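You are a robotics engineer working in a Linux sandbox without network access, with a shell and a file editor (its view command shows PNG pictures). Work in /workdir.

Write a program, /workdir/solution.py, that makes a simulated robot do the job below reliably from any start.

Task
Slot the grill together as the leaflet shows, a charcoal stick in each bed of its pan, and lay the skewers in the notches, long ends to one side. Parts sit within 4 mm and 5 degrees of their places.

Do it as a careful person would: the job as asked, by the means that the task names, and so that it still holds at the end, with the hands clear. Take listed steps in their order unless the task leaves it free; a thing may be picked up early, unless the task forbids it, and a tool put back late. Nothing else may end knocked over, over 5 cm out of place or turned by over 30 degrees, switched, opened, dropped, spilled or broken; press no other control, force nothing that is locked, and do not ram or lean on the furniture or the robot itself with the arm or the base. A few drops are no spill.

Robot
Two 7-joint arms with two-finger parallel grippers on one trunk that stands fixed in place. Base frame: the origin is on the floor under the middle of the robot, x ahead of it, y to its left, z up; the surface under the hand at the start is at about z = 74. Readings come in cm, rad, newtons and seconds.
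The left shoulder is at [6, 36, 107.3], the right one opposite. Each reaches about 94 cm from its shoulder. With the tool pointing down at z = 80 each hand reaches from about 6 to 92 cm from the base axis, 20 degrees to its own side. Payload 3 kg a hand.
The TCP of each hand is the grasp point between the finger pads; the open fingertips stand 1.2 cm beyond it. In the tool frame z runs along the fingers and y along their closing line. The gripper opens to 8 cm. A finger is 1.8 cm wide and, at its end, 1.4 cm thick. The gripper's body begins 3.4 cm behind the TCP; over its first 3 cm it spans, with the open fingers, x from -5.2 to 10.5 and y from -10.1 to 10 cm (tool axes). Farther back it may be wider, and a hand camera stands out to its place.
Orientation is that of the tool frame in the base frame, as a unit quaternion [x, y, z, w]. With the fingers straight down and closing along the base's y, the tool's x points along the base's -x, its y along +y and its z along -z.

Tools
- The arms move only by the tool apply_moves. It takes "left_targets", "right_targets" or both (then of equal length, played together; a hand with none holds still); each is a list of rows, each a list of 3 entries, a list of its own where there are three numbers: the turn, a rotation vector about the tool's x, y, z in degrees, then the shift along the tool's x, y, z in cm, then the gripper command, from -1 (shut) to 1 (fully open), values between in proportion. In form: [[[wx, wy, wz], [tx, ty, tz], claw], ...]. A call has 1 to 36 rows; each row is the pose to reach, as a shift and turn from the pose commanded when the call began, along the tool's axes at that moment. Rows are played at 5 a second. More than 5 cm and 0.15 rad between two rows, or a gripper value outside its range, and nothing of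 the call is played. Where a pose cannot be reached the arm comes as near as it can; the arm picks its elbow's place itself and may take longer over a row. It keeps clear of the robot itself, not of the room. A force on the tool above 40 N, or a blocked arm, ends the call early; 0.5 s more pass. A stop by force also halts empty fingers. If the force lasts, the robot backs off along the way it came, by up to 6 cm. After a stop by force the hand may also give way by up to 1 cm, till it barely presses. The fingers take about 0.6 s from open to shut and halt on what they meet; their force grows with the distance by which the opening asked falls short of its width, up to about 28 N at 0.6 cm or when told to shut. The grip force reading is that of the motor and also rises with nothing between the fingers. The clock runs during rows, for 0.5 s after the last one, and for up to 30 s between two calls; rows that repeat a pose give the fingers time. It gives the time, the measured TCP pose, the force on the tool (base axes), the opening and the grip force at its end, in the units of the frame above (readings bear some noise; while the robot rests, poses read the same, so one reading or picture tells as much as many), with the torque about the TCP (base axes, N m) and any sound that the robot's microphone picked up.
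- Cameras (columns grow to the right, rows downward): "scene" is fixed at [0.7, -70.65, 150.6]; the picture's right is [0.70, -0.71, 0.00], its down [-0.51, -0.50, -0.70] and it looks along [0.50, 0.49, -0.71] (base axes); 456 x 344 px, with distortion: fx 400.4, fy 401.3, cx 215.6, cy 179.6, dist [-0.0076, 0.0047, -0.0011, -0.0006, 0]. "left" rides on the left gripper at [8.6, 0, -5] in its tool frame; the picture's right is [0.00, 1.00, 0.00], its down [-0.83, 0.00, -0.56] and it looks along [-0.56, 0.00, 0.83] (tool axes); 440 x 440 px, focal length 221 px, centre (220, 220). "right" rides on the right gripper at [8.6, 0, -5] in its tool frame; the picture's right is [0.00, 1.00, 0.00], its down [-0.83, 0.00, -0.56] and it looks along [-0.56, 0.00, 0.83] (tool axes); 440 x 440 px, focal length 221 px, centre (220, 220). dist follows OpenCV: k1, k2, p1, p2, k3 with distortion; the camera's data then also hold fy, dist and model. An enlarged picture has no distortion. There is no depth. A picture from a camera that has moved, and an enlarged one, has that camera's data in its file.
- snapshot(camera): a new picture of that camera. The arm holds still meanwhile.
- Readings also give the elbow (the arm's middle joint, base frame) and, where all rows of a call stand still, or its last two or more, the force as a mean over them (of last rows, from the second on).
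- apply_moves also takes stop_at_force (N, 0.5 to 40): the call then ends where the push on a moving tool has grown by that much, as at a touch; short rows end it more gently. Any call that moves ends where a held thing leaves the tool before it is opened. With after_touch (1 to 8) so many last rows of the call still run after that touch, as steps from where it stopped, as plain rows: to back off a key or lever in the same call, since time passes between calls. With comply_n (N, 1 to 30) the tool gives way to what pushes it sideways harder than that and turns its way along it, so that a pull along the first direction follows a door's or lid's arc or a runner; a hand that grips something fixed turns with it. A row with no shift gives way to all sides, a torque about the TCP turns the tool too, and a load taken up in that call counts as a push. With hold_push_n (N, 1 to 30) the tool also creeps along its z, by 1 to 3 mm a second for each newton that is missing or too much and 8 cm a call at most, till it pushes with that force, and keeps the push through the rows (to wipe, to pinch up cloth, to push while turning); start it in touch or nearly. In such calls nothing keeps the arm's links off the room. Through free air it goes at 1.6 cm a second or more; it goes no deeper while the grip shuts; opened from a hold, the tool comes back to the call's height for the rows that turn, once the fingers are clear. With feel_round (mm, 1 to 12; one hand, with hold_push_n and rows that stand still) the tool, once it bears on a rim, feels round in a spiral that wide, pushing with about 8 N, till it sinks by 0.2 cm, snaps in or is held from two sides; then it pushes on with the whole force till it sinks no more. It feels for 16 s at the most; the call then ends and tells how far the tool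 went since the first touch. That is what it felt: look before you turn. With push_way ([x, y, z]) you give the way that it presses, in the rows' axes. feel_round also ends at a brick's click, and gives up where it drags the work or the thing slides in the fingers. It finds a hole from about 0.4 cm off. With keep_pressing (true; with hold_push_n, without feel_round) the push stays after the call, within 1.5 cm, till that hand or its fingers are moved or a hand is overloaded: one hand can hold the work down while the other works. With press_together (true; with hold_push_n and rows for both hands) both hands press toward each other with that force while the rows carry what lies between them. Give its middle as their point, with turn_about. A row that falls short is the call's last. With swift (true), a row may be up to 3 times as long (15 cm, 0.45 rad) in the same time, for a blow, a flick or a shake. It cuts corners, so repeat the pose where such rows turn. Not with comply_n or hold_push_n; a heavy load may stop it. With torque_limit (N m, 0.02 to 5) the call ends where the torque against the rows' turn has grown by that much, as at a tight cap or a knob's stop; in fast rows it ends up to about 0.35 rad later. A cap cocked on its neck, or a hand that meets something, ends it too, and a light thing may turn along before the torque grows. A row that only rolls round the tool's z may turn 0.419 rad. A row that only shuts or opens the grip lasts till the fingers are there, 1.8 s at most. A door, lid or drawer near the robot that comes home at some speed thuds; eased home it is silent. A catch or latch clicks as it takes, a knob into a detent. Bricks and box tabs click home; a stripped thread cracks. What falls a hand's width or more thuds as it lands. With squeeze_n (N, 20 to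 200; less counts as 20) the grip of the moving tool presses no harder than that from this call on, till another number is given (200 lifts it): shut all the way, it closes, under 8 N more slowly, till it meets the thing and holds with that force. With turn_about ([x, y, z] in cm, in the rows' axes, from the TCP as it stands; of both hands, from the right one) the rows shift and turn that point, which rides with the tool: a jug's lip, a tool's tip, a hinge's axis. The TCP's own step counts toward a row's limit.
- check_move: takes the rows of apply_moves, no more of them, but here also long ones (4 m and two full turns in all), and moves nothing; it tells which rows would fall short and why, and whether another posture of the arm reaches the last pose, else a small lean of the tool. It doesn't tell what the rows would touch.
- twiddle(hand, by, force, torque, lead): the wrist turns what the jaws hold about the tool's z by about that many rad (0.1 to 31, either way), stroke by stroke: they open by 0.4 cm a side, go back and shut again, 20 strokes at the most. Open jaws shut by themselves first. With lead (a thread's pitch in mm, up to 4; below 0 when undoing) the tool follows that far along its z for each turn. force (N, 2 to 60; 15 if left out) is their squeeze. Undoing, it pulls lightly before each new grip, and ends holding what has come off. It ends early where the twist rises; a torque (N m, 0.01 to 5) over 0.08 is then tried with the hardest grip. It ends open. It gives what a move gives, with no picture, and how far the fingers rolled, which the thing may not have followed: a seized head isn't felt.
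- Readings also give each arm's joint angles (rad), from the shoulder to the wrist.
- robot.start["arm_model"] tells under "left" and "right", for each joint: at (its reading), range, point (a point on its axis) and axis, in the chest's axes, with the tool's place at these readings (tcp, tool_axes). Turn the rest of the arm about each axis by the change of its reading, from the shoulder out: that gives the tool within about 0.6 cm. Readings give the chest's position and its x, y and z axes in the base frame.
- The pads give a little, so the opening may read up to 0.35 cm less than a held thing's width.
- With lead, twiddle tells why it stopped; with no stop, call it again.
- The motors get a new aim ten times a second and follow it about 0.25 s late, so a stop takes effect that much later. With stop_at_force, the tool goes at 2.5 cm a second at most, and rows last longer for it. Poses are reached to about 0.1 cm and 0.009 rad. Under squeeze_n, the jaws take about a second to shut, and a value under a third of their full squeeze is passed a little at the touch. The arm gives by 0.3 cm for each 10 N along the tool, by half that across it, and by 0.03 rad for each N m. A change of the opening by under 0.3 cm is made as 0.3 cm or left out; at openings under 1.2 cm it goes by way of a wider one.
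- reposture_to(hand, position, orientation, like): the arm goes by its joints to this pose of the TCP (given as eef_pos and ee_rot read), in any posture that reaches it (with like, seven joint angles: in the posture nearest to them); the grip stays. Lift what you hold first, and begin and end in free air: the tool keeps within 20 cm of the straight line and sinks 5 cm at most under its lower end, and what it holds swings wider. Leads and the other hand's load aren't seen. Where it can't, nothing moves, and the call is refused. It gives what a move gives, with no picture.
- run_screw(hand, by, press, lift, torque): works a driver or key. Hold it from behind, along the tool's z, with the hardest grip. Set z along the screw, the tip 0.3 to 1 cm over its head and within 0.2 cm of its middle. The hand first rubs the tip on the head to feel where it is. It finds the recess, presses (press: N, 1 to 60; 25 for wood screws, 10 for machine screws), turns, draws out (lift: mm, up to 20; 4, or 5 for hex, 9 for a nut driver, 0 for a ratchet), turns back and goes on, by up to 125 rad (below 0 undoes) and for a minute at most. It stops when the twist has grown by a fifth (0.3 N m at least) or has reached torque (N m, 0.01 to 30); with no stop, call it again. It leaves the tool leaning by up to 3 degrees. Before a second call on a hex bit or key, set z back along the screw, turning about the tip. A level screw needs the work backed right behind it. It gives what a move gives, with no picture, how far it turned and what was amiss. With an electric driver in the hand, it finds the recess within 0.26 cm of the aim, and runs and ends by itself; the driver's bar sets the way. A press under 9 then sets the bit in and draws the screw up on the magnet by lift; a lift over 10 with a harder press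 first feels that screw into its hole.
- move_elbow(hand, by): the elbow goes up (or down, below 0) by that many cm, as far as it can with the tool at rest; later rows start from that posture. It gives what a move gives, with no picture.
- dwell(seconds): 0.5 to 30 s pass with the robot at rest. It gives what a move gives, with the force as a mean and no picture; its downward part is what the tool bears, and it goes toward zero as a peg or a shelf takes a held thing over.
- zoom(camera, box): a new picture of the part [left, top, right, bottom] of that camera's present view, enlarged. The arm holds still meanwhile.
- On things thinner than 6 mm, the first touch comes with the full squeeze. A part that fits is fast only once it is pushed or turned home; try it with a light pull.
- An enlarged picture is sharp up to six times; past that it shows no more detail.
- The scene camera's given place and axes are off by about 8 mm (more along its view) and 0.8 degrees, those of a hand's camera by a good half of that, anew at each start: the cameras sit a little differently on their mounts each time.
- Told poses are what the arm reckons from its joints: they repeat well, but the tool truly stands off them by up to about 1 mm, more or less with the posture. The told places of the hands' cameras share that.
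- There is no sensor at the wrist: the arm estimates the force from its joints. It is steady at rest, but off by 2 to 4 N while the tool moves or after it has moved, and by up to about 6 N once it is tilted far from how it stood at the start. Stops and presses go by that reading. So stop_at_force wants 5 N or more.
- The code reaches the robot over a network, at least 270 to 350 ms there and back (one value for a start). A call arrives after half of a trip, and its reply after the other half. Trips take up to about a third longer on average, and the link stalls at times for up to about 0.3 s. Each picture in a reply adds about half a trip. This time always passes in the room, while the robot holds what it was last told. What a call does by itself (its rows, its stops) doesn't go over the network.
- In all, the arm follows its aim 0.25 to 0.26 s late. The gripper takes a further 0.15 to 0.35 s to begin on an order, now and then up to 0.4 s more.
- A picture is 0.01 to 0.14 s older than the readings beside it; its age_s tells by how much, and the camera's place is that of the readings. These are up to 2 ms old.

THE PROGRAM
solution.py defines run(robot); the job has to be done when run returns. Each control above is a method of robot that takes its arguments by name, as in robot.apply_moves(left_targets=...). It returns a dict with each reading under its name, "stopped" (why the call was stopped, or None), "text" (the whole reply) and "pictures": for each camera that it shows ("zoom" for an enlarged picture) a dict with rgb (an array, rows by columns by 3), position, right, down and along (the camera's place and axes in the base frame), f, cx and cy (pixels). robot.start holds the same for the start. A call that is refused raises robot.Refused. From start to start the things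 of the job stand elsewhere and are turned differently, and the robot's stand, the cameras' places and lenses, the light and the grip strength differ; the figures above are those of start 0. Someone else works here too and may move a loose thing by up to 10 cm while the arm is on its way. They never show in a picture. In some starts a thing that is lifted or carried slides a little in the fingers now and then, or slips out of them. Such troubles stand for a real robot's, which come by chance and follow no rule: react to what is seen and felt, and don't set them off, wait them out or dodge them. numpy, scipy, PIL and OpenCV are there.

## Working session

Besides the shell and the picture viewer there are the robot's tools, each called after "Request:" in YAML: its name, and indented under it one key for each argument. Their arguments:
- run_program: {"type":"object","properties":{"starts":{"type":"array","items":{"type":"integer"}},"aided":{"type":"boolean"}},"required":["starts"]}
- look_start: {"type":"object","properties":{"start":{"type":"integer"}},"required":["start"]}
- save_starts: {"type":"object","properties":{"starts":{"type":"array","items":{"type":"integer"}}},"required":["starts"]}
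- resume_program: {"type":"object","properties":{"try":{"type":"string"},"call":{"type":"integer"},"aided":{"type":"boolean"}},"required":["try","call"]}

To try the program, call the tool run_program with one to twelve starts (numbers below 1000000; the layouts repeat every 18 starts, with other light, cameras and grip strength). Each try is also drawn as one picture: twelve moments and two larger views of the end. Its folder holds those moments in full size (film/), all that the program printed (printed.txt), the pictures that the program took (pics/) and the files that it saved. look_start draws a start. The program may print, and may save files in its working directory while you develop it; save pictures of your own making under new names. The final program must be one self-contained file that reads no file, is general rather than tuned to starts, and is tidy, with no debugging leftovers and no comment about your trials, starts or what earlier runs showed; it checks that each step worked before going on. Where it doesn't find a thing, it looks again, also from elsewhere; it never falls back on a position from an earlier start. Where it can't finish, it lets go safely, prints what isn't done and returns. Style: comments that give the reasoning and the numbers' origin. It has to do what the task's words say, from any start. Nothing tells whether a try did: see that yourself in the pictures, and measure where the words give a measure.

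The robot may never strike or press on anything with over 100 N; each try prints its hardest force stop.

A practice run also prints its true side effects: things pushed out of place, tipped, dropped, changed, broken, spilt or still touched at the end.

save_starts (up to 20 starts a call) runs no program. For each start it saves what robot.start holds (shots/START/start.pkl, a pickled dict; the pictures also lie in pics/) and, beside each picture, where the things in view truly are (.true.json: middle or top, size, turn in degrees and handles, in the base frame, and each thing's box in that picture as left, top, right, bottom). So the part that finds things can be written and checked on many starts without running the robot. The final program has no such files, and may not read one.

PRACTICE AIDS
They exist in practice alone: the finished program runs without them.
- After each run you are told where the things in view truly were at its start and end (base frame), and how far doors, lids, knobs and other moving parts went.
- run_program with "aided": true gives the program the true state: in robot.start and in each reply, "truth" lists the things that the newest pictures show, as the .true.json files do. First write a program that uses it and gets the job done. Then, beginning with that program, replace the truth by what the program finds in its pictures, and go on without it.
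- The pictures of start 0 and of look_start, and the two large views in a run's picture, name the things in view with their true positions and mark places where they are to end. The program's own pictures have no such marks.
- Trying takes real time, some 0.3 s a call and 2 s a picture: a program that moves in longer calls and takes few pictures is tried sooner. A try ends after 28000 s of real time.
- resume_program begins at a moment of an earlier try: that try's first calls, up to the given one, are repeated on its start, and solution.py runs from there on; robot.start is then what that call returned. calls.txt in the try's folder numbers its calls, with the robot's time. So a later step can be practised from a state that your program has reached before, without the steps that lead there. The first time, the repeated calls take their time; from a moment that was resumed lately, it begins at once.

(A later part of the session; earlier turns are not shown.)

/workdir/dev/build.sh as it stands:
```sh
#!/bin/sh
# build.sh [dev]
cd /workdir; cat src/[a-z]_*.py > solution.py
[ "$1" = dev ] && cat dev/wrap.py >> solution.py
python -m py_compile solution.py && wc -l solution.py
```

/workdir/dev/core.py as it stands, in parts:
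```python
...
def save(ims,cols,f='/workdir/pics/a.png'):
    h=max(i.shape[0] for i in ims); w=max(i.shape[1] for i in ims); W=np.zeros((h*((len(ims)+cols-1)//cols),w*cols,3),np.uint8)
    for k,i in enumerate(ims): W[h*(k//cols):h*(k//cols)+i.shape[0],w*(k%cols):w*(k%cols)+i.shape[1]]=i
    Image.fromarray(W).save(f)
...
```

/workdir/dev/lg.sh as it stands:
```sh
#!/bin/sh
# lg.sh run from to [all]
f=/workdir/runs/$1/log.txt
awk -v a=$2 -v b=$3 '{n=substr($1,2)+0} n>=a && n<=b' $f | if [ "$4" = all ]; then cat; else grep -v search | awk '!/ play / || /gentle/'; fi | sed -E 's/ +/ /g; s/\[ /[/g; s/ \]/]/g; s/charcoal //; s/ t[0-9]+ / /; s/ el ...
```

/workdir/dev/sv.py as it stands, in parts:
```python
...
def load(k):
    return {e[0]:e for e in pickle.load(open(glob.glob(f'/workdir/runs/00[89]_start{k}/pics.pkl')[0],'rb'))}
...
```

Request:
run_program:
  starts: [100,101]
  aided: true

```text
start 100: the program ran to its end; ended at 1472 s after 500 calls; force stops 0; side effects: none; picture: runs/044_start100/film.png
truly, at the start (base frame, cm): grill base middle [63.6, -10.2, 76.0], turned -85.0 degrees; grill end plate middle [68.3, 14.2, 79.8], turned -94.0 degrees; notched side plate middle [68.9, 22.2, 78.6], turned -4.0 degrees; grill end plate middle [68.0, 10.2, 79.8], turned -94.0 degrees; notched side plate middle [68.6, 18.2, 78.6], turned -4.0 degrees; charcoal pan middle [47.2, -5.9, 75.2], turned -87.0 degrees; charcoal stick middle [44.8, 21.7, 75.5], turned 124.0 degrees; charcoal stick middle [43.3, 12.6, 75.5], turned -109.0 degrees; charcoal stick middle [53.8, 36.5, 75.5], turned 133.0 degrees; charcoal stick middle [79.9, 32.8, 75.5], turned 177.0 degrees; pork skewer middle [49.2, -45.6, 76.1], turned 0.0 degrees; pork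 skewer middle [53.5, -45.6, 76.1], turned 0.0 degrees; pork skewer middle [42.6, -40.7, 75.1], turned -174.0 degrees; pork skewer middle [62.1, -45.5, 76.1], turned 0.0 degrees; pork skewer middle [66.4, -45.5, 76.1], turned 0.0 degrees; pork skewer middle [79.7, -14.5, 75.1], turned -173.0 degrees
truly, at the end (base frame, cm): grill base middle [63.6, -10.2, 76.0], turned -85.0 degrees; grill end plate middle [62.5, 2.3, 80.6], turned -85.0 degrees; notched side plate middle [68.1, -9.8, 84.4], turned -85.0 degrees; grill end plate middle [64.7, -22.6, 80.6], turned -85.0 degrees; notched side plate middle [59.1, -10.6, 84.4], turned -85.0 degrees; charcoal pan middle [63.6, -10.2, 81.7], turned -85.0 degrees; charcoal stick middle [64.3, -18.6, 82.4], turned 95.0 degrees; charcoal stick middle [63.8, -13.0, 82.4], turned -85.0 degrees; charcoal stick middle [62.9, -1.9, 82.4], turned 95.0 degrees; charcoal stick middle [63.4, -7.5, 82.4], turned 94.0 degrees; pork skewer middle [60.8, -13.8, 87.6], turned -85.0 degrees; pork skewer middle [60.5, -10.5, 87.6], turned -85.0 degrees; pork skewer middle [61.0, -17.2, 87.6], turned -85.0 degrees; pork skewer middle [60.2, -7.1, 87.6], turned -85.0 degrees; pork skewer middle [59.9, -3.7, 87.6], turned -85.0 degrees; pork skewer middle [79.7, -14.5, 75.1], turned -173.0 degrees
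#359 Trouble: there is no way to get a skewer to its place.
#382 Trouble: there is no way to get a skewer to its place.
#421 Trouble: there is no way to get a skewer to its place.
#461 Trouble: there is no way to get a skewer to its place.
#500 Trouble: there is no way to get a skewer to its place.
Not done: 1 x skewer.
calls 500 time 1472 cpu 900

start 101: the program ran to its end; ended at 1184 s after 464 calls; force stops 0; side effects: none; picture: runs/044_start101/film.png
truly, at the start (base frame, cm): grill base middle [58.1, -1.1, 76.0], turned -85.0 degrees; grill end plate middle [55.0, 22.7, 79.8], turned -89.0 degrees; notched side plate middle [54.9, 30.7, 78.6], turned 1.0 degrees; grill end plate middle [55.1, 18.7, 79.8], turned -89.0 degrees; notched side plate middle [54.9, 26.7, 78.6], turned 1.0 degrees; charcoal pan middle [40.0, 0.6, 75.2], turned 80.0 degrees; charcoal stick middle [42.8, 38.3, 75.5], turned 110.0 degrees; charcoal stick middle [66.2, 44.2, 75.5], turned -118.0 degrees; charcoal stick middle [33.8, 41.1, 75.5], turned 134.0 degrees; charcoal stick middle [53.1, 38.5, 75.5], turned 99.0 degrees; pork skewer middle [41.4, -30.9, 76.1], turned -2.0 degrees; pork skewer middle [45.7, -31.0, 76.1], turned -2.0 degrees; pork skewer middle [50.0, -31.2, 76.1], turned -2.0 degrees; pork skewer middle [54.3, -31.3, 76.1], turned -2.0 degrees; pork skewer middle [58.6, -31.5, 76.1], turned -2.0 degrees; pork skewer middle [62.9, -31.6, 76.1], turned -2.0 degrees
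truly, at the end (base frame, cm): grill base middle [58.1, -1.1, 76.0], turned -85.0 degrees; grill end plate middle [56.9, 11.4, 80.6], turned -84.0 degrees; notched side plate middle [53.5, -1.5, 84.4], turned -85.0 degrees; grill end plate middle [59.2, -13.6, 80.6], turned -85.0 degrees; notched side plate middle [62.5, -0.7, 84.4], turned -85.0 degrees; charcoal pan middle [58.1, -1.2, 81.7], turned 95.0 degrees; charcoal stick middle [57.3, 7.0, 82.4], turned 95.0 degrees; charcoal stick middle [58.8, -9.6, 82.4], turned -85.0 degrees; charcoal stick middle [58.3, -4.0, 82.4], turned 95.0 degrees; charcoal stick middle [57.8, 1.5, 82.4], turned 95.0 degrees; pork skewer middle [55.8, -11.6, 87.6], turned -85.0 degrees; pork skewer middle [54.9, -1.4, 87.6], turned -85.0 degrees; pork skewer middle [54.6, 2.0, 87.6], turned -85.0 degrees; pork skewer middle [55.3, -4.8, 87.6], turned -85.0 degrees; pork skewer middle [55.6, -8.2, 87.6], turned -85.0 degrees; pork skewer middle [54.2, 5.4, 87.6], turned -85.0 degrees
#82 Trouble: the fingers missed the pan.
#131 Trouble: the left arm fell short (stopped in row 3 (left hand): the held thing left the tool; the commanded pose is now the measured one).
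#238 Trouble: the side plate slipped out of the fingers.
The grill is built and laid.
calls 464 time 1183 cpu 105
```

```bash
cd /workdir; dev/build.sh; cp solution.py dev/final_043.py; python dev/final.py '043_*' | cut -c1-200; for s in 100 101; do echo == $s; dev/lg.sh 043_start$s 0 2000 | grep -E "mount|TROUBLE|passed its limit|fit stick 1 " | head -24; done
```

```text
2074 solution.py
== 100
== 101awk: fatal: cannot open file `/workdir/runs/043_start100/log.txt' for reading: No such file or directory
awk: fatal: cannot open file `/workdir/runs/043_start101/log.txt' for reading: No such file or directory
```

```bash
cd /workdir; dev/lg.sh 044_start100 0 2000 | grep -E "mount|TROUBLE|passed its limit|PLAN" | cut -c1-140; dev/lg.sh 044_start100 0 2000 | grep -E "fit (skewer|leaflet) (8|1[0-9]) \[(7[5-9]|8)" | awk '!seen[$1 $3]++'; dev/lg.sh 044_start101 0 2000 | grep -E "mount|TROUBLE|passed its limit|fit stick 1 " | head -16; cp runs/044_start100/pics/$(ls runs/044_start100/pics | grep png | tail -3 | head -1) dev/v.png
```

```text
#7 mount left [-0.25 0.12 0.75 0.12 0. 0.13]
#20 mount right [0.05 -0.01 -1. -0.17 0.33 0.29]
#27 PLAN right skewer cost 5.6 from [80.33 -17.66 75.04] y96.9 to [69. -30. 75.05] y0.0 grip [-7.5 0. -0.5 0. 0. -15.] 6.3s
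#34 PLAN right end plate cost 0.1 from [68.11 10.17 74.72] y-4.1 to [64.78 -22.74 75.48] y4.8 grip [0. 0. -7. 0 0 -180.] 4.4s
#57 PLAN left end plate cost 0.0 from [68.31 14.25 74.61] y-4.0 to [62.54 2.18 75.53] y4.9 grip [0. 0. -7. 0. 0. 0.] 4.7s
#80 PLAN left pan cost 0.0 from [47.2 -6.03 73.79] y-87.1 to [63.73 -10.16 80.51] y-84.9 grip [0. 3.85 -2.5 0. 0. 0.] 4.1s
#102 PLAN right stick cost 0.1 from [44.92 21.65 75.5] y-145.7 to [64.35 -18.64 82.25] y-174.7 grip [0. 0. -0.62 0 0 -180.] 4.6s
#124 PLAN right stick cost 0.1 from [43.43 12.58 75.49] y-17.7 to [63.96 -13.08 82.2] y5.1 grip [0. 0. -0.62 0. 0. 0.] 4.6s
#144 PLAN left stick cost 0.1 from [79.94 32.76 75.5] y87.6 to [63.44 -7.51 82.23] y5.1 grip [0. 0. -0.62 0 0 -180.] 4.7s
#166 PLAN left stick cost 0.1 from [53.86 36.46 75.49] y-136.9 to [62.96 -1.94 82.37] y-175.2 grip [0. 0. -0.62 0 0 -180.] 4.4s
#188 PLAN left side plate cost 0.1 from [68.63 18.07 74.76] y-4.1 to [59.18 -10.57 80.65] y-85.3 grip [0. 0. -5.4 0. 0. 0.] 3.7s
#209 PLAN left side plate cost 0.1 from [68.98 22.05 74.75] y-4.1 to [68.17 -9.88 80.61] y-84.9 grip [0. 0. -5.4 0. 0. 0.] 4.4s
#230 PLAN right skewer cost 0.3 from [75.03 -42.52 76.12] y-89.4 to [62.77 -0.11 87.6] y-175.0 grip [-6.3 0. -0.5 0. 0. 0.] 0.1s
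#251 PLAN right skewer cost 0.5 from [66.42 -42.48 76.1] y-89.7 to [62.96 -3.55 87.54] y-174.9 grip [-6.3 0. -0.5 0. 0. 0.] 0.2s
#273 PLAN right skewer cost 0.3 from [62.13 -42.51 76.1] y-90.0 to [63.26 -6.95 87.52] y-174.9 grip [-6.3 0. -0.5 0. 0. 0.] 0.1s
#293 PLAN right skewer cost 0.6 from [53.51 -42.54 76.09] y-89.7 to [63.55 -10.3 87.53] y-174.9 grip [-6.3 0. -0.5 0. 0. 0.] 0.2s
#315 PLAN right skewer cost 0.3 from [49.2 -42.56 76.09] y-89.6 to [63.84 -13.66 87.5] y-174.9 grip [-6.3 0. -0.5 0. 0. 0.] 0.1s
#335 PLAN right skewer cost 0.7 from [43.02 -43.88 75.08] y95.7 to [64.15 -17.05 87.5] y-175.0 grip [-6.3 0. -0.5 0. 0. 0.] 0.1s
#354 PLAN right skewer cost 17.9 from [80.07 -17.5 75.04] y98.0 to [51. 12. 75.05] y-120.0 grip [5.39 0.2 -0.74 -26.04 -25.1 158.53] 15.9s
#359 TROUBLE there is no way to get a skewer to its place
#378 PLAN right skewer cost 14.8 from [80.36 -17.68 75.06] y98.7 to [48. -21. 75.05] y-120.0 grip [-8.87 -0.04 -0.48 -22.98 3.03 163.51] 6.3
#382 TROUBLE there is no way to get a skewer to its place
#421 TROUBLE there is no way to get a skewer to its place
#457 PLAN right skewer cost 17.5 from [80.29 -17.7 75.06] y97.5 to [48. -21. 75.05] y-120.0 grip [-8.81 -0.05 -0.67 -22.98 3.03 163.51] 6.5s
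#461 TROUBLE there is no way to get a skewer to its place
#500 TROUBLE there is no way to get a skewer to its place
#27 fit leaflet 8 [85.91 -31.88 74.11] y-92.2 step [0.42 0.23 -0.02 -0.01 -0.02 1.35] sup 0.70 
#27 fit skewer 8 [75.01 -42.5 76.12] y-89.9 step [-0.04 -0.14 0. 0.12 0.59 -1.49] sup 0.66 err [8.62 -0.15 0.04]
#378 fit leaflet 8 [85.96 -31.92 74.11] y-92.4 step [0.04 0.05 -0.02 0 -0.01 -0.11] sup 0.74 
#378 fit skewer 8 [79.3 -17.66 75.05] y96.2 step [0.17 1.03 -0.02 -0.21 0.96 -2.96] sup 0.68 err [-0.74 -0.03 0.13]
#401 fit leaflet 8 [85.97 -31.92 74.1] y-92.3 step [0.02 0.04 -0.02 -0.01 -0.01 0.02] sup 0.79 
#401 fit skewer 8 [79.29 -17.55 75.06] y96.6 step [0.08 1.11 0 -0.27 0.28 -2.69] sup 0.64 err [-0.78 0.07 0.15]
#421 fit leaflet 18 [85.91 -31.97 74.1] y-92.3 step [0.05 -0.06 -0.02 -0.01 -0.01 -0.04] sup 0.83 
#421 fit skewer 18 [80.25 -17.86 75.02] y96.9 step [-0.03 -0.01 -0.04 -0.09 1.91 -1.95] sup 0.55 err [0.17 -0.24 0.04]
#437 fit leaflet 8 [86. -31.91 74.09] y-92.3 step [-0.06 0.09 -0.03 -0.01 -0.01 -0.] sup 0.74 
#437 fit skewer 8 [79.32 -17.7 75.06] y96.7 step [0.3 1.03 -0.01 0.01 0.71 -2.93] sup 0.66 err [-0.74 -0.08 0.16]
#457 fit leaflet 18 [85.91 -31.95 74.1] y-92.4 step [0.01 -0.05 -0.02 -0.01 -0.01 -0.08] sup 0.77 
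#457 fit skewer 18 [80.29 -17.7 75.06] y97.5 step [-0.02 0.08 0 -0.19 1.4 -2.25] sup 0.54 err [0.18 -0.09 0.14]
#480 fit leaflet 8 [85.95 -31.97 74.12] y-92.3 step [0.02 0.05 0 0 -0.01 0.09] sup 0.75 
#480 fit skewer 8 [79.28 -17.64 75.04] y96.1 step [0.12 1.13 -0.01 -0.23 0.16 -2.8] sup 0.69 err [-0.75 -0.01 0.11]
#500 fit leaflet 18 [85.9 -31.98 74.12] y-92.3 step [0.02 -0.05 -0.01 0 -0.01 -0.07] sup 0.79 
#500 fit skewer 18 [80.23 -17.78 75.06] y96.3 step [-0.19 0.16 -0.04 0.08 2.25 -2.29] sup 0.63 err [0.18 -0.15 0.01]
#7 mount left [0.23 -0.19 -1. -0.1 0.1 -0.04]
#20 mount right [0.09 -0.25 0.38 -0.02 0.59 0.61]
#82 TROUBLE the fingers missed the pan
#124 fit stick 1 [66.2 44.21 75.49] y-28.4 step [0.01 0.06 -0.01 0. 0. 0.41] sup 0.99 err [0 0.01 -0.01]
#127 fit stick 1 [66.19 44.22 75.49] y-28.4 step [-0.01 0.01 -0.01 0. 0. -0.07] sup 0.84 err [-0.01 0.02 -0.01]
#131 TROUBLE the left arm fell short (stopped in row 3 (left hand): the held thing left the tool; the commanded pose is now the measured one)
#153 fit stick 1 [66.12 44.83 75.49] y153.2 step [-0.06 -0.06 -0.01 0 0 0.36] sup 1.00 err [0.02 -0.07 -0.01]
#156 fit stick 1 [66.07 44.85 75.49] y153.2 step [0.05 0.01 -0.01 0 0 0.02] sup 0.81 err [-0.03 -0.05 -0.01]
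#164 fit stick 1 [58.74 -9.58 86.62] y-174.7 step [-0.08 0.01 -0.09 0 -0.4 -0.04] sup 0.96 err [-0.06 0.02 -0.08]
#169 fit stick 1 [58.85 -9.65 82.24] y-175.3 step [0.01 0.08 0 0. 0. -0.34] sup 0.94 err [0.05 -0.05 -0.16]
#172 fit stick 1 [33.78 41.1 75.49] y43.6 step [-0.03 0.1 -0.01 0. 0. -0.35] sup 0.94 err [-0.02 0 -0.01]
#175 fit stick 1 [33.76 41.06 75.49] y43.7 step [-0.04 -0.01 -0.01 0. 0. 0.11] sup 0.80 err [-0.04 -0.04 -0.01]
#183 fit stick 1 [58.45 -3.96 86.51] y4.9 step [0.1 0 -0.2 0.01 0.49 -0.02] sup 0.97 err [0.05 0.04 -0.19]
#188 fit stick 1 [58.37 -4.02 82.22] y5.1 step [0.01 -0.04 0. 0. 0 -0.08] sup 0.86 err [0.07 -0.02 -0.18]
#194 fit stick 1 [53.03 38.44 75.49] y8.7 step [-0.02 0.02 -0.01 0 0 0.22] sup 1.00 err [-0.07 -0.06 -0.01]
#197 fit stick 1 [53.08 38.5 75.49] y9.0 step [0.06 0.04 -0.01 0 0 0.33] sup 0.84 err [-0.02 0 -0.01]
```

```bash
cd /workdir; cat src/f_plan.py
```

```text
# ---------------------------------------------------------------- planning

# pick and hold are the tool's pose in the thing's frame as the fingers come and once they are shut.
# gap is the opening on the way, width the opening on the thing, cost how awkward the grip is.
Grip = namedtuple("Grip", "pick hold gap width cost")
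# relay is the grip by which the other hand takes the thing over at the target, if it does.
Plan = namedtuple("Plan", "cost arm thing grip target relay", defaults=[None])


def release_gap(grip):
    """Just enough to let go: between the pan's beds the fingers have no more room."""
    return np.clip(grip.width + 0.5, 1.5, 8)


def pinches(shape, grip):
    """Whether a grip holds a plate by its edges, so that a finger is under it once it stands."""
    return shape in PLATES and grip.width > 1


def release_pose(thing, target, outer_bed=False):
    """Where the tool lets go of what it holds: a skewer 2 mm up, so that it is never pressed.

    In an outer bed a finger would push the pan aside by its end wall, whose rim is 5 mm over the
    stick's middle. So the fingertips stay 3 mm over that, and the stick slides down between them.
    """
    tool, rise = target @ inv(thing.local), 0.2 if thing.shape is SKEWER else 0.03
    if outer_bed:
        tips = carry(tool @ hand_solid(0), CUBE)[..., 2].min()
        rise = np.clip(target[2, 3] + 0.8 - tips, rise, 1.6)
    return shift(z=rise) @ tool


def on_grill(tool):
    """Whether a tool that lets go in this pose does so on the grill, not on the table."""
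    return tool[2, 3] > TABLE + 6


def grips(shape, spots, gap, width, back=0, pitches=(), rolls=(), skews=(), flipped=0):
    """Grips at spots, each (frame with y along the closing line, cost), with the TCP that far back.

    The hand may pitch about the closing line. It may also come rolled about a round thing or
    skewed to a light one, which then turns into line as the fingers shut.
    """
    found = []
    for (spot, cost), flip, pitch, roll, skew in itertools.product(
            spots, (0, 1), *([0, *both(*angles)] for angles in (pitches, rolls, skews))):
        tool = turn(z=180 * flip) @ DOWN @ turn(y=pitch) @ shift(z=-back)
        if clearance(spot @ tool @ hand_solid(gap)[6:], shape.solid) > 0.15:
            awkward = flip * flipped + abs(pitch) / 8 + abs(roll) / 6 + abs(skew) / 5
            found.append(Grip(spot @ turn(z=skew) @ turn(x=roll) @ tool, spot @ tool,
                              min(8, gap + abs(skew) * width / 60), width, cost + awkward))
    return found


STALK_SPOTS = [(shift(6.3), 0), (shift(7.5), 0.7), (shift(9), 2.5), (shift(11), 5),
               (shift(-5.1) @ turn(z=180), 4)]
GRIPS = {
    # By a slotted block, across it.
    BASE: grips(BASE, [(shift(x, 0, 3.1) @ turn(z=90), 0) for x in SLOTS], 5.2, 3.6),
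    # Plates by their faces, over their middle of mass and as deep as the palm allows; or off
    # their middle, to leave room for the other hand. That one pinches a fallen plate by its
    # edges, with one finger in the cut-out or on a tooth.
    END_PLATE: grips(END_PLATE, [(shift(z=7), 0), (shift(z=7.3), 1)], 1.8, 0.28, pitches=(5, 10))
    + grips(END_PLATE, [(shift(x, 0, 7.5), 4) for x in both(4, 4.8)], 3, 0.28, pitches=(20, 30))
    + grips(END_PLATE, [(shift(z=3.5) @ turn(x=a), 2) for a in both(90)], 8, 7, 1.4),
    SIDE_PLATE: grips(SIDE_PLATE, [(shift(z=5.4), 0), (shift(z=6), 1)], 1.8, 0.28, pitches=(5, 10))
    + grips(SIDE_PLATE, [(shift(x, 0, 6), 4) for x in both(3.3)], 3, 0.28, pitches=(20,))
    + grips(SIDE_PLATE, [(shift(x, 0, 3.8) @ turn(x=a), 2) for x in both(1.7) for a in both(90)],
            8, 7.6, 1.4),
    # By a long wall, with the fingertips just over the middle ridge.
    PAN: grips(PAN, [(shift(0, y, z), cost) for y in both(3.85)
                     for z, cost in ((2.5, 0), (2.7, 1))], 2, 0.28, pitches=(5, 10)),
    # By its sides, in a bed with a narrow opening; or by its ends, in a bed over the pan's walls.
    STICK: grips(STICK, [(shift(x), abs(x)) for x in (0, 1.1, -1.1, 2.2, -2.2)], 5.2, 3.3, 0.62,
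                 pitches=(8, 16, 23, 28, 33, 40), skews=(12, 25, 35))
    + grips(STICK, [(shift(), 3)], 3.8, 3.3, 0.62, pitches=(8, 16))
    + grips(STICK, [(shift(x), 7) for x in (0, 2.2, -2.2)], 5.2, 3.3, 0.7, pitches=(28, 33, 40),
            rolls=(10,), skews=(12,))
    + grips(STICK, [(shift(y=y) @ turn(z=90), 2 + abs(y)) for y in (0, 0.8, -0.8)], 8, 6.5, 0.4,
            pitches=(10, 20, 30, 40))
    + grips(STICK, [(turn(z=90), 6)], 8, 6.5, 1.8),
    # By the stalk, since the meat would keep a dent; best with the meat under the camera.
    # The more the hand is rolled, the shallower and narrower it has to grip to stay off the table.
    SKEWER: [grip for gap, back, rolls, extra in
             ((2.6, 0.5, (8,), 0), (1.7, 0.7, (8, 16), 1.5), (1.6, 0.82, (20,), 3))
             for grip in grips(SKEWER, [(spot, cost + extra) for spot, cost in STALK_SPOTS],
                               gap, 0.7, back, (8, 16, 25), rolls, skews=(15,), flipped=3)],
}
# Where the shut fingertips press on a thing to draw it along, coming from 7 mm over its top.
# They lean, since they chatter when they stand flat.
PRESSES = {
    shape: grips(shape, [(top @ shift(z=0.7) @ twist @ turn(y=lean), abs(lean) / 15)
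                         for top in tops for twist in spin(np.arange(0, 180, 30))
                         for lean in both(18, 30, 45)], 0, 0, 1.2)
    for shape, tops in (
        (STICK, [shift(x, 0, 1.5) for x in (0, *both(2.2))]),
        (SKEWER, [shift(x, 0, 0.4) for x in (11, -5)]),
        (END_PLATE, [shift(z=4.5) @ turn(x=a) for a in both(90)]),
        (SIDE_PLATE, [shift(x, 0, 4) @ turn(x=a) for x in (0, *both(11)) for a in both(90)]))}
# Poses of a plate between the hands: high before the chest, and tilted so that both point down.
MEETINGS = stack(shift(*place) @ turn(z=yaw) @ turn(x=roll)
                 for place in lattice((40, 46, 52), (-6, 0, 6), TABLE + 26)
                 for yaw in range(0, 360, 15) for roll in both(45))
# From 8 cm short of a grip, the thing is in the middle of the hand camera's picture.
STAND_OFF = shift(z=-8)
# The room that a moving arm keeps; the survey's errors are a few mm.
MARGIN = 2
# Rather than follow a plan that costs over EASY, the thing is laid down and taken anew.
EASY, HARD = 7, 30
PAN_PLACE = shift(z=6.5)


def leaflet_steps(long_ends, pan=PAN_PLACE):
    """The parts in the leaflet's order, each with its places in the frame of the grill's base.

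    The slots' floor is 1.6 high. The end plates' cut-outs are 7 above that and take the pan's tabs
    (2.1 above its bottom); their slits are 7.5 above it and meet those of the side plates (2.5).
    """
    return [(END_PLATE, [shift(x, 0, 1.6) @ turn(z=90) for x in SLOTS]),
            (PAN, [PAN_PLACE]),
            (STICK, [pan @ shift(x, 0, 1.9) @ turn(z=90) for x in BEDS]),
            (SIDE_PLATE, [shift(0, y, 6.6) for y in SLITS]),
            (SKEWER, [shift(x, 0, 13.64) @ turn(z=90 * long_ends) for x in NOTCHES])]


def either_way(shape, pose):
    """The poses in which the shape fills the same place."""
    return pose @ spin([0] if shape is SKEWER else [0, 180])


def targets(shape, stand, places):
    """The poses that fill these places of a grill whose base has the pose stand."""
    return join(either_way(shape, stand @ place) for place in places)


class Planner:
    """Chooses grips, free spots, viewpoints and paths that are in reach and touch nothing."""

    def __init__(self, world, arms):
        self.world, self.arms = world, arms

    def crowding(self, arm, pose, gap, thing, support, reserved=join([])):
        """The cost of the hand's way to a grip or a release: it may come close to the table and
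        to what supports the thing, and should keep away from all else."""
        solid = arm.solid(pose @ np.array([shift(z=-back) for back in (0, 2, 4, 6, 8)]), gap, False)
        # The fingertips are rounded, so the corners of their boxes may overlap things a little.
        near = [other.solid for other in support if other is not thing]
        play = clearance(solid, join([TABLE_SOLID, *near]))
        if play < -0.08:
            return np.inf
        room = clearance(solid, join([self.world.solid(thing, *support), reserved]))
        return 4 * max(1.2 - room, 0) ** 2 + 20 * max(0.05 - play, 0) if room > 0.25 else np.inf

    def other(self, arm):
        return self.arms[arm is self.arms[0]]

    def around(self, thing):
        """All that a thing may bump into when it slides."""
        on_board = self.world.floor(thing.pose[None, :3, 3]) > TABLE
        return self.world.solid(thing, *(self.world.all(TRAY) if on_board else []))

    def taking(self, arm, thing, grip, reserved=join([])):
        carried = isinstance(thing.parent, Thing)
        support = self.world.group(thing.parent) if carried else self.world.all(TRAY)
        # A thing that the fingers turn into line needs the room to swing.
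        turned = thing.pose @ grip.pick @ inv(grip.hold)
        if (abs(turned[:3, 0] @ thing.pose[:3, 1]) > 0.1
                and clearance(turned @ thing.shape.solid, self.around(thing)) < 0.5):
            return np.inf
        return self.crowding(arm, thing.pose @ grip.pick, grip.gap, thing, support, reserved)

    def reaching(self, arm, drops):
        return arm.strain(drops) + arm.strain(shift(z=7) @ drops)

    def leaving(self, arm, thing, grip, drop):
        support = self.world.group(self.world.base) if on_grill(drop) else []
        # A place is not free while a like part lies amiss in it.
        like = join(other.solid for other in support
                    if other.shape is thing.shape and other is not thing)
        if clearance(drop @ inv(grip.hold) @ thing.shape.solid, like) < 0:
            return np.inf
        return self.crowding(arm, drop, release_gap(grip), thing, support)

    def options(self, things, choices=GRIPS):
        """(cost, arm, thing, grip) for the grips on these things, the cheapest first. A grip that
        has failed on a thing costs more each time."""
        options = []
        for thing, arm in itertools.product(things, self.arms):
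            if arm.held is thing:
                grip = arm.grip._replace(hold=inv(thing.local))
                options.append((grip.cost, arm, thing, grip))
            elif not isinstance(thing.parent, Arm):
                choice = choices[thing.shape]
                picks = thing.pose @ stack(grip.pick for grip in choice)
                strains = arm.strain(picks) + arm.strain(picks @ STAND_OFF)
                costs = [grip.cost + 1.5 * thing.failed.count(id(grip)) for grip in choice]
                options += [(cost, arm, thing, grip) for cost, grip in zip(costs + strains, choice)]
        return sorted(options, key=lambda option: option[0])

    def plan(self, things, goals, costs=0, limit=HARD, reserved=join([])):
        """The cheapest way, under limit, to bring one of these like things to one of the goals
        (with their own costs) in one grip; or None."""
        best = None
        for cost, arm, thing, grip in self.options(things) if len(goals) else []:
            if cost + np.min(costs) >= limit:
                break
            if pinches(thing.shape, grip):
                continue
            drops = goals @ grip.hold
            # Other things being equal, the way is short and the wrist turns little.
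            way = arm.polar(drops) - arm.polar(thing.pose @ grip.pick)
            totals = cost + costs + self.reaching(arm, drops) + abs(way) @ [2, 2, 0, 0, 0, 1] / 1000
            if totals.min() < limit and arm.held is not thing:
                totals += self.taking(arm, thing, grip, reserved)
            for k in np.argsort(totals)[:20]:
                if totals[k] < limit:
                    total = totals[k] + self.leaving(arm, thing, grip, drops[k])
                    if total < limit:
                        best, limit = Plan(total, arm, thing, grip, goals[k]), total
        return best

    def easiest(self, thing, limit, reserved=join([])):
        """The cost of the easiest grip on a thing, or limit if that is less."""
        for cost, arm, _, grip in self.options([thing]):
            if cost < limit:
                limit = min(limit, cost + self.taking(arm, thing, grip, reserved))
        return limit

    def walled_in(self, thing, reserved):
        """Whether a thing will be much harder to take once the reserved room is built up."""
        limit = max(self.easiest(thing, HARD) + 2, 4)
        return limit < HARD and self.easiest(thing, limit, reserved) == limit

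    def free_spots(self, thing, reserved):
        """Poses in which a thing could lie on the table, each with a cost for want of room."""
        others = join([self.world.solid(thing), reserved])
        height = TABLE + at_rest(thing.shape)[2, 3]
        spots, costs = [], []
        for place in lattice(np.arange(30, 85, 3), np.arange(-51, 52, 3), height):
            inside = self.world.inside_table(place)
            if inside > 1 and clearance(box(1, 1, 1, shift(*place)), others) > 2:
                for spot in shift(*place) @ spin(np.arange(0, 360, 30)):
                    room = clearance(spot @ thing.shape.solid, others)
                    if room > 2:
                        spots.append(spot)
                        costs.append(5 - room + max(5 - inside, 0) / 4)
        return stack(spots), np.array(costs)

    def detour(self, thing, goals, reserved):
        """A plan that lays a thing on a free spot from which it can be brought to a target."""
        if not isinstance(thing.parent, Arm) and self.easiest(thing, HARD) == HARD:
            return None
        spots, costs = self.free_spots(thing, reserved)
        # Only spots count from which an arm that gets to the target can take the thing plainly.
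        choice = sorted(GRIPS[thing.shape], key=lambda grip: grip.cost)
        drops = swept(goals, stack(grip.hold for grip in choice if grip.cost < 3))
        costs = costs + norm(spots[:, :3, 3] - thing.pose[:3, 3], axis=1) / 30 + np.min(
            [arm.strain(spots @ choice[0].hold) + self.reaching(arm, drops).min()
             for arm in self.arms], 0)
        for _ in range(12):
            chosen = np.argsort(costs)[:400]
            plan = self.plan([thing], spots[chosen], costs[chosen])
            if not plan:
                break
            laid = Thing(thing.shape, plan.target)
            if (self.plan([laid], goals, limit=EASY, reserved=reserved)
                    and not self.walled_in(laid, reserved)):
                return plan
            costs[norm(spots[:, :3, 3] - plan.target[:3, 3], axis=1) < 5] += 1.5
        return None

    def relay(self, thing, goals):
        """A plan that pinches a fallen plate and holds it out to the other hand, which can then
        bring it to one of the goals."""
        best, limit = None, HARD
        for cost, giver, _, pinch in self.options([thing]):
            if cost >= limit or not pinches(thing.shape, pinch):
                continue
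            cost += self.taking(giver, thing, pinch)
            taker = self.other(giver)
            for grip in GRIPS[thing.shape]:
                hands = pinch.hold @ hand_solid(8), grip.hold @ hand_solid(grip.gap)
                if pinches(thing.shape, grip) or clearance(*hands) < 0.8:
                    continue
                # Each hand is at its grip, or on its way to it or from it.
                ways = [(arm, MEETINGS[:, None] @ hold @ np.array([np.eye(4), STAND_OFF]))
                        for arm, hold in ((giver, pinch.hold), (taker, grip.hold))]
                totals = (cost + grip.cost + self.reaching(taker, goals @ grip.hold).min()
                          + sum((arm.strain(way) + 1 + way[..., 2, 2]).sum(1) for arm, way in ways))
                for k in np.argsort(totals):
                    if totals[k] >= limit:
                        break
                    solids = [arm.solid(way[k], gap)
                              for (arm, way), gap in zip(ways, (8, grip.gap))]
                    plan = Plan(totals[k], giver, thing, pinch, MEETINGS[k], grip)
                    if (clearance(*solids) > 0.7 and clearance(join(solids), self.world.solid()) > 3
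                            and self.gets_to_meeting(plan)):
                        best, limit = plan, plan.cost
        return best

    def gets_to_meeting(self, plan):
        """Whether the hand that takes a plate over has a path past the one that holds it out."""
        giver, taker = copy(plan.arm), copy(self.other(plan.arm))
        giver.pose, giver.gap = plan.target @ plan.grip.hold, 8
        giver.held = Thing(plan.thing.shape, inv(plan.grip.hold))
        taker.pose, taker.gap = taker.camera_at(*PARK), plan.relay.gap
        goal = plan.target @ plan.relay.pick @ STAND_OFF
        return Planner(self.world, [giver, taker]).path(taker, goal, 0)

    def freeing(self, thing, way):
        """How far a thing has to slide that way till it is easy to take; infinite if it bumps into
        something first, or leaves the part of the table that is known."""
        world, own, others = self.world, thing.pose, self.around(thing)
        room = min(clearance(thing.solid, others), 0.3) - 0.15
        inside, found = min(world.inside_table(own[:3, 3]), 0), []
        for length in np.arange(1.5, 22, 1.5):
            thing.pose = shift(*way * length) @ own
            if (clearance(thing.solid, others) < room
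                    or world.inside_table(thing.pose[:3, 3]) < inside):
                break
            thing.pose = world.lying(thing.shape, thing.pose)
            if self.easiest(thing, 2 * EASY) < 2 * EASY:
                found.append(length)
            # It goes 3 cm farther if it can, since it may lag or turn.
            if len(found) == 3:
                break
        thing.pose = own
        return max(found, default=np.inf)

    def drag(self, thing):
        """A plan that draws a thing which no grip gets at toward where one does, by pressing on
        it. If the hand cannot follow all the way, a later plan does the rest."""
        best, limit = None, HARD
        if thing.parent or thing.shape not in PRESSES:
            return None
        presses, boards = self.options([thing], PRESSES), self.world.all(TRAY)
        middle = carry(thing.pose, thing.shape.corners).mean(0)
        for way in spin(heading(thing.pose[:3, 0]) + np.arange(0, 360, 30))[:, :3, 0]:
            length = self.freeing(thing, way)
            for cost, arm, _, press in presses:
                if cost + length / 5 >= limit:
                    break
                # A thing keeps its heading only if it is drawn by its middle or its leading end.
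                lead = (thing.pose @ press.pick @ shift(z=1.2))[:3, 3] - middle
                if norm((lead - max(lead @ way, 0) * way)[:2]) > 1.2:
                    continue
                worst = 0
                for gone in np.arange(0, length + 1, 1.5):
                    slid = shift(*way * gone) @ thing.pose
                    pose = slid @ press.pick
                    crowding = self.crowding(arm, pose, 0, thing, boards)
                    worst = max(worst, arm.strain(pose) + crowding)
                    if cost + worst + length / 5 >= limit:
                        break
                    total = cost + worst + length / 5 + (length - gone) / 2
                    if gone > 2 and total < limit:
                        best, limit = Plan(total, arm, thing, press, slid), total
        return best

    def serves(self, arm, shape, place):
        """Whether the arm easily gets such a part to that place. Plates cannot be laid down for
        the other hand to take, so it has to reach one of them, too."""
        easy = [grip for grip in GRIPS[shape] if grip.cost < 1.1]
        holds = stack(grip.hold for grip in easy)
        strains = self.reaching(arm, swept(either_way(shape, place), holds))
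        if shape in PLATES:
            plates = stack(plate.pose for plate in self.world.all(shape))
            strains += arm.strain(swept(plates, holds)).min(initial=np.inf)
        return strains.min() < 1

    def workable(self, base_pose):
        steps = leaflet_steps(self.long_ends(base_pose))
        return all(any(self.serves(arm, shape, base_pose @ place) for arm in self.arms)
                   for shape, places in steps for place in places)

    def long_ends(self, base_pose):
        """The side of the base (along its y) that faces the arm nearest to the skewers."""
        skewers = np.mean([skewer.pose[:3, 3] for skewer in self.world.all(SKEWER)] or [UP], 0)
        arm = min(self.arms, key=lambda arm: norm(arm.shoulder - skewers))
        return 1 if (arm.shoulder - base_pose[:3, 3]) @ base_pose[:3, 1] > 0 else -1

    def better_stands(self, base):
        """Poses close to the base's own in which all of the grill is in reach, with their costs."""
        others, own = self.world.solid(base), self.world.lying(BASE, base.pose)
        changes = lattice(np.arange(-15, 16, 1.5), np.arange(-15, 16, 1.5), np.arange(-90, 91, 10))
        # Its ends go 0.25 cm for each degree.
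        costs = norm(changes * [1, 1, 0.25], axis=1) / 3
        found = []
        for k in np.argsort(costs):
            pose = shift(*changes[k, :2]) @ own @ turn(z=changes[k, 2])
            room = clearance(pose @ BASE.solid, others)
            ends = carry(pose, lattice(both(13), both(6), 0))
            if room > 1 and min(map(self.world.inside_table, ends)) > 0 and self.workable(pose):
                found.append((pose, costs[k] + max(3 - room, 0)))
                if len(found) == 20:
                    break
        return stack(pose for pose, _ in found), np.array([cost for _, cost in found])

    def obstacles(self, arm):
        other = self.other(arm)
        return join([TABLE_SOLID, self.world.solid(), other.solid(other.pose, other.gap)])

    def clear_of_all(self, arm, pose):
        """The pose raised till the arm and its load are free by the margin."""
        obstacles = self.obstacles(arm)
        for rise in np.arange(2, 12.5, 0.5):
            raised = shift(z=rise) @ pose
            if clearance(arm.solid(raised, arm.gap), obstacles) >= MARGIN:
                break
        return raised

    def off_the_edge(self, arm):
        """The arm's pose moved level toward the grill till its load is 6 cm inside the known part
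        of the table, or as far as the way is free; None if there is no need or no way."""
        place, obstacles, found = arm.held.pose[:3, 3], self.obstacles(arm), None
        way = unit((self.world.base.pose[:3, 3] - place) * [1, 1, 0])
        for gone in range(0, 10, 2):
            pose = shift(*way * (gone + 2)) @ arm.pose
            if (self.world.inside_table(place + way * gone) > 6 or np.isinf(arm.strain(pose))
                    or clearance(arm.solid(pose, arm.gap), obstacles) < MARGIN - 0.3):
                break
            found = pose
        return found

    def within_reach(self, arm, pose, height):
        """The pose at that height, drawn in or pushed out as far as the arm's reach asks."""
        polar = arm.polar(pose)
        polar[2] = height - arm.shoulder[2]
        poses = arm.from_polar(polar + np.outer([0, *both(*range(1, 16))], np.eye(6)[1]))
        return poses[np.isfinite(arm.strain(poses)).argmax()]

    def path(self, arm, goal, lowest):
        """Waypoints up, across at the lowest clear height from lowest on, and down to the goal;
        none if there is no clear way."""
        obstacles = self.obstacles(arm)
        room = min(MARGIN, clearance(arm.solid([arm.pose, goal], arm.gap), obstacles)) - 0.3
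        for height in np.arange(max(lowest, min(arm.pose[2, 3], goal[2, 3])), 124, 2.5):
            tops = [self.within_reach(arm, end, max(height, end[2, 3])) for end in (arm.pose, goal)]
            points = [arm.pose, *tops, goal]
            legs = [arm.between(*pair, np.linspace(0, 1, count))
                    for pair, count in zip(zip(points, points[1:]), (8, 40, 8))]
            if all(clearance(arm.solid(leg, arm.gap), obstacles) >= room for leg in legs):
                return [end for start, end in zip(points, points[1:-1])
                        if not close(start, end, 0.3, 1) and not close(end, goal, 0.3, 1)] + [goal]
        return []

    def viewpoint(self, arm, thing, pose):
        """A pose from which the arm's camera has a free, slanting view of a part's long side."""
        obstacles, middle = self.obstacles(arm), (pose @ shift(z=6))[:3, 3]
        other = self.other(arm)
        working = other.solid([other.pose, shift(z=-8) @ other.pose], 8)
        points = carry(pose, thing.shape.edges[::8, :3])
        angles = lattice(np.arange(0, 360, 10), (28, 36, 45), (26, 32, 38, 44))
        # The camera looks 34 degrees off the fingers, and here 4 degrees over the part.
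        poses = stack(shift(*middle) @ turn(z=azimuth) @ turn(y=elevation) @ shift(-distance)
                      @ turn(y=-elevation) @ DOWN @ turn(y=elevation - 52)
                      @ shift(*-CAMERA_MOUNT[:3, 3]) for azimuth, elevation, distance in angles)
        eyes = (poses @ arm.mount)[:, :3, 3]
        facing = abs(unit(eyes - middle) @ pose[:3, 1])
        costs = arm.strain(poses) + 4 * (1 - facing) + angles[:, 2] / 30
        best, limit = None, 8
        for k in np.argsort(costs):
            if costs[k] >= limit:
                break
            solid = arm.solid(poses[k], arm.gap)
            if clearance(solid, obstacles) > 3 and clearance(solid, working) > 4:
                cost = costs[k] + 5 * hidden(points, eyes[k], obstacles).mean()
                if cost < limit and self.path(arm, poses[k], 0):
                    best, limit = poses[k], cost
        if best is None:
            raise Trouble(f"no place to see the {thing.shape.name} from")
        return best
```

```bash
cd /workdir; dev/lg.sh 044_start100 27 34 all | grep -v -E "fit [a-z ]+ 8 \[[3-6]" | tail -22; echo; dev/lg.sh 044_start100 354 359 all | tail -14;  dev/lg.sh 044_start100 378 382 all | tail -8; dev/lg.sh 044_start100 457 461 all | tail -8; python - <<'E'
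from PIL import Image
import glob,json
fs=sorted(glob.glob('/workdir/runs/044_start100/pics/*.png'))
sel=[f for f in fs if f.endswith('right.png')]
import numpy as np
near=[f for f in sel if np.hypot(*(np.array(json.load(open(f[:-3]+'json'))['position'][:2])-[78,-17]))<13]
print([f[-14:] for f in near])
W=Image.new('RGB',(1320,440))
for i,f in enumerate([near[0],near[1],near[-1]]): W.paste(Image.open(f).convert('RGB'),(440*i,0))
W.save('/workdir/dev/v.png')
E
```

```text
#27 fit skewer 8 [75.01 -42.5 76.12] y-89.9 step [-0.04 -0.14 0. 0.12 0.59 -1.49] sup 0.66 err [8.62 -0.15 0.04]
#27 fit skewer 8 [75.03 -42.52 76.12] y-89.4 step [-0.02 -0.12 0 0.12 0.13 -1.02] sup 0.65 err [8.66 -0.17 0.06]
#27 search skewer [75.03 -42.52 76.12] y-89.4 up [0 0.01 1.] merit 1.44 err [8.66 -0.17 0.06] 1.2s
#27 fit skewer 8 [80.33 -17.66 75.04] y96.9 step [0.05 0.02 0 0.03 1.35 -0.93] sup 0.62 err [0.25 -0.03 -0.06]
#27 fit skewer 8 [80.35 -17.67 75.04] y97.7 step [0.03 0. 0 0.03 0.07 -0.18] sup 0.59 err [0.23 -0.05 0.01]
#27 search skewer [80.33 -17.66 75.04] y96.9 up [0 0. 1.] merit 1.41 err [0.25 -0.03 -0.06] 1.4s
#27 search stick [53.86 36.46 75.49] y-136.9 up [0 0. 1.] merit 1.89 err [0.06 -0.04 -0.01] 0.9s
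#27 search stick [44.92 21.65 75.5] y-145.7 up [0. 0 1.] merit 1.87 err [0.12 -0.05 -0.] 0.8s
#27 fit stick 8 [79.94 32.76 75.5] y87.6 step [-0.19 0.05 0 0. 0 0.06] sup 0.83 err [0.04 -0.04 -0.]
#27 fit stick 8 [79.95 32.82 75.5] y87.6 step [-0.14 0.04 0 0. 0 0.06] sup 0.81 err [0.05 0.02 -0.]
#27 search stick [79.94 32.76 75.5] y87.6 up [0. 0 1.] merit 1.77 err [0.04 -0.04 -0.] 0.8s
#27 search stick [43.43 12.58 75.49] y-17.7 up [0 0. 1.] merit 1.82 err [0.13 -0.02 -0.01] 0.8s
#27 PLAN right skewer cost 5.6 from [80.33 -17.66 75.04] y96.9 to [69. -30. 75.05] y0.0 grip [-7.5 0. -0.5 0. 0. -15.] 6.3s
#28 play r 34 [79.42 -10.19 92.] y-68.1 off 0.20 0.5 op 2.8 F [-0.3, 0.1, 3.0] 
#29 play r 5 [79.42 -10.19 83.53] y-68.1 off 0.07 0.3 op 2.8 F [-0.3, 1.3, 1.3] 
#30 fit skewer 1 [80.09 -17.66 75.03] y96.7 step [0.03 0.24 -0.02 0. 0.76 -0.26] sup 0.85 err [0.02 -0.03 -0.11]
#31 play r 3 [79.21 -10.1 83.51] y-68.3 off 0.06 0.5 op 2.8 F [-3.7, 0.0, 1.0] 
#32 play r 15 [79.21 -10.16 78.43] y-68.3 off 0.11 0.5 op 2.8 F [-0.7, 0.3, 0.1]
#33 fit skewer 1 [80.09 -17.62 75.03] y96.9 step [0.04 0 -0.02 0 0.66 0.19] sup 0.73 err [0.01 0.01 -0.11]
#33 fit skewer 1 [80.07 -17.5 75.04] y98.0 step [0.16 0 -0.01 -0.08 6.53 1.35] sup 0.86 err [-0.06 0.1 -0.42]
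#34 play r 3 [79.2 -10.16 80.46] y-68.0 off 0.10 0.1 op 2.8 F [-2.0, -0.9, -1.1] 
#34 PLAN right end plate cost 0.1 from [68.11 10.17 74.72] y-4.1 to [64.78 -22.74 75.48] y4.8 grip [0. 0. -7. 0 0 -180.] 4.4s

#354 fit skewer 1 [64.14 -17.03 87.53] y-174.8 step [0.02 -0.01 0.02 0.01 0.43 0.17] sup 0.85 err [0. -0.12 -0.09]
#354 PLAN right skewer cost 17.9 from [80.07 -17.5 75.04] y98.0 to [51. 12. 75.05] y-120.0 grip [5.39 0.2 -0.74 -26.04 -25.1 158.53] 15.9s
#355 play r 26 [68.48 -20.34 94.1] y-118.9 off 0.09 0.3 op 1.84 F [-2.6, 1.4, 2.0] 
#356 play r 26 [78.93 -24.97 92.] y118.1 off 0.12 0.3 op 1.84 F [-2.5, 0.9, 1.9] 
#357 play r 5 [78.93 -24.97 83.89] y118.1 off 0.08 0.3 op 1.84 F [-1.6, 1.4, 3.1] 
#358 fit skewer 1 [80.13 -17.66 75.05] y96.8 step [-0.16 -0.04 0. 0 -0.4 -1.22] sup 0.78 err [0.06 -0.03 -0.02]
#359 play r 3 [78.95 -24.98 85.91] y118.2 off 0.09 0.0 op 1.84 F [0.2, 1.2, 1.8] 
#359 TROUBLE there is no way to get a skewer to its place
#378 fit skewer 8 [75.91 -20.01 85.38] y79.6 step [-0.14 0.35 -0.16 22.83 0.28 -0.03] sup 0.42 err [-3.36 -3.18 8.21]
#378 SEARCH3 skewer none 2.3s
#378 PLAN right skewer cost 14.8 from [80.36 -17.68 75.06] y98.7 to [48. -21. 75.05] y-120.0 grip [-8.87 -0.04 -0.48 -22.98 3.03 163.51] 6.3s
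#379 play r 33 [80.04 -11.52 92.] y114.0 off 0.47 0.6 op 2.8 F [-0.3, -0.7, 1.1] 
#380 play r 5 [80.04 -11.52 83.69] y114.0 off 0.10 0.3 op 2.8 F [-0.8, -1.1, -1.3] 
#381 fit skewer 1 [80.16 -17.68 75.04] y96.5 step [0.03 0.2 -0.01 -0.01 -0.34 -2.21] sup 0.87 err [0.11 -0.05 -0.04]
#382 play r 4 [80.18 -11.59 87.23] y113.9 off 0.07 0.2 op 2.8 F [-0.4, 0.0, 2.4] 
#382 TROUBLE there is no way to get a skewer to its place
#457 SEARCH3 skewer [80.29 -17.77 75.12] y97.9 up [0.01 -0.07 1.] merit 1.45 err [0.15 -0.16 0.24] 1.3s
#457 PLAN right skewer cost 17.5 from [80.29 -17.7 75.06] y97.5 to [48. -21. 75.05] y-120.0 grip [-8.81 -0.05 -0.67 -22.98 3.03 163.51] 6.5s
#458 play r 33 [80.1 -11.47 92.] y112.7 off 0.43 0.6 op 2.0 F [-0.1, -0.7, 2.2] 
#459 play r 5 [80.1 -11.47 83.79] y112.7 off 0.06 0.0 op 2.0 F [-1.0, -1.4, 1.7] 
#460 fit skewer 1 [80.16 -17.7 75.04] y96.5 step [0.02 0.13 -0.01 0 -0.11 -0.99] sup 0.73 err [0.11 -0.07 -0.06]
#460 fit skewer 1 [80.16 -17.7 75.04] y96.5 step [0.02 0.13 -0.01 0 -0.27 -1.] sup 0.74 err [0.11 -0.07 -0.05]
#461 play r 4 [80.2 -11.54 87.29] y112.7 off 0.11 0.1 op 2.0 F [-1.6, -1.4, -0.5] 
#461 TROUBLE there is no way to get a skewer to its place
['/038_right.png', '/042_right.png', '/064_right.png', '/375_right.png', '/380_right.png', '/395_right.png', '/400_right.png', '/405_right.png', '/430_right.png', '/513_right.png']
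```

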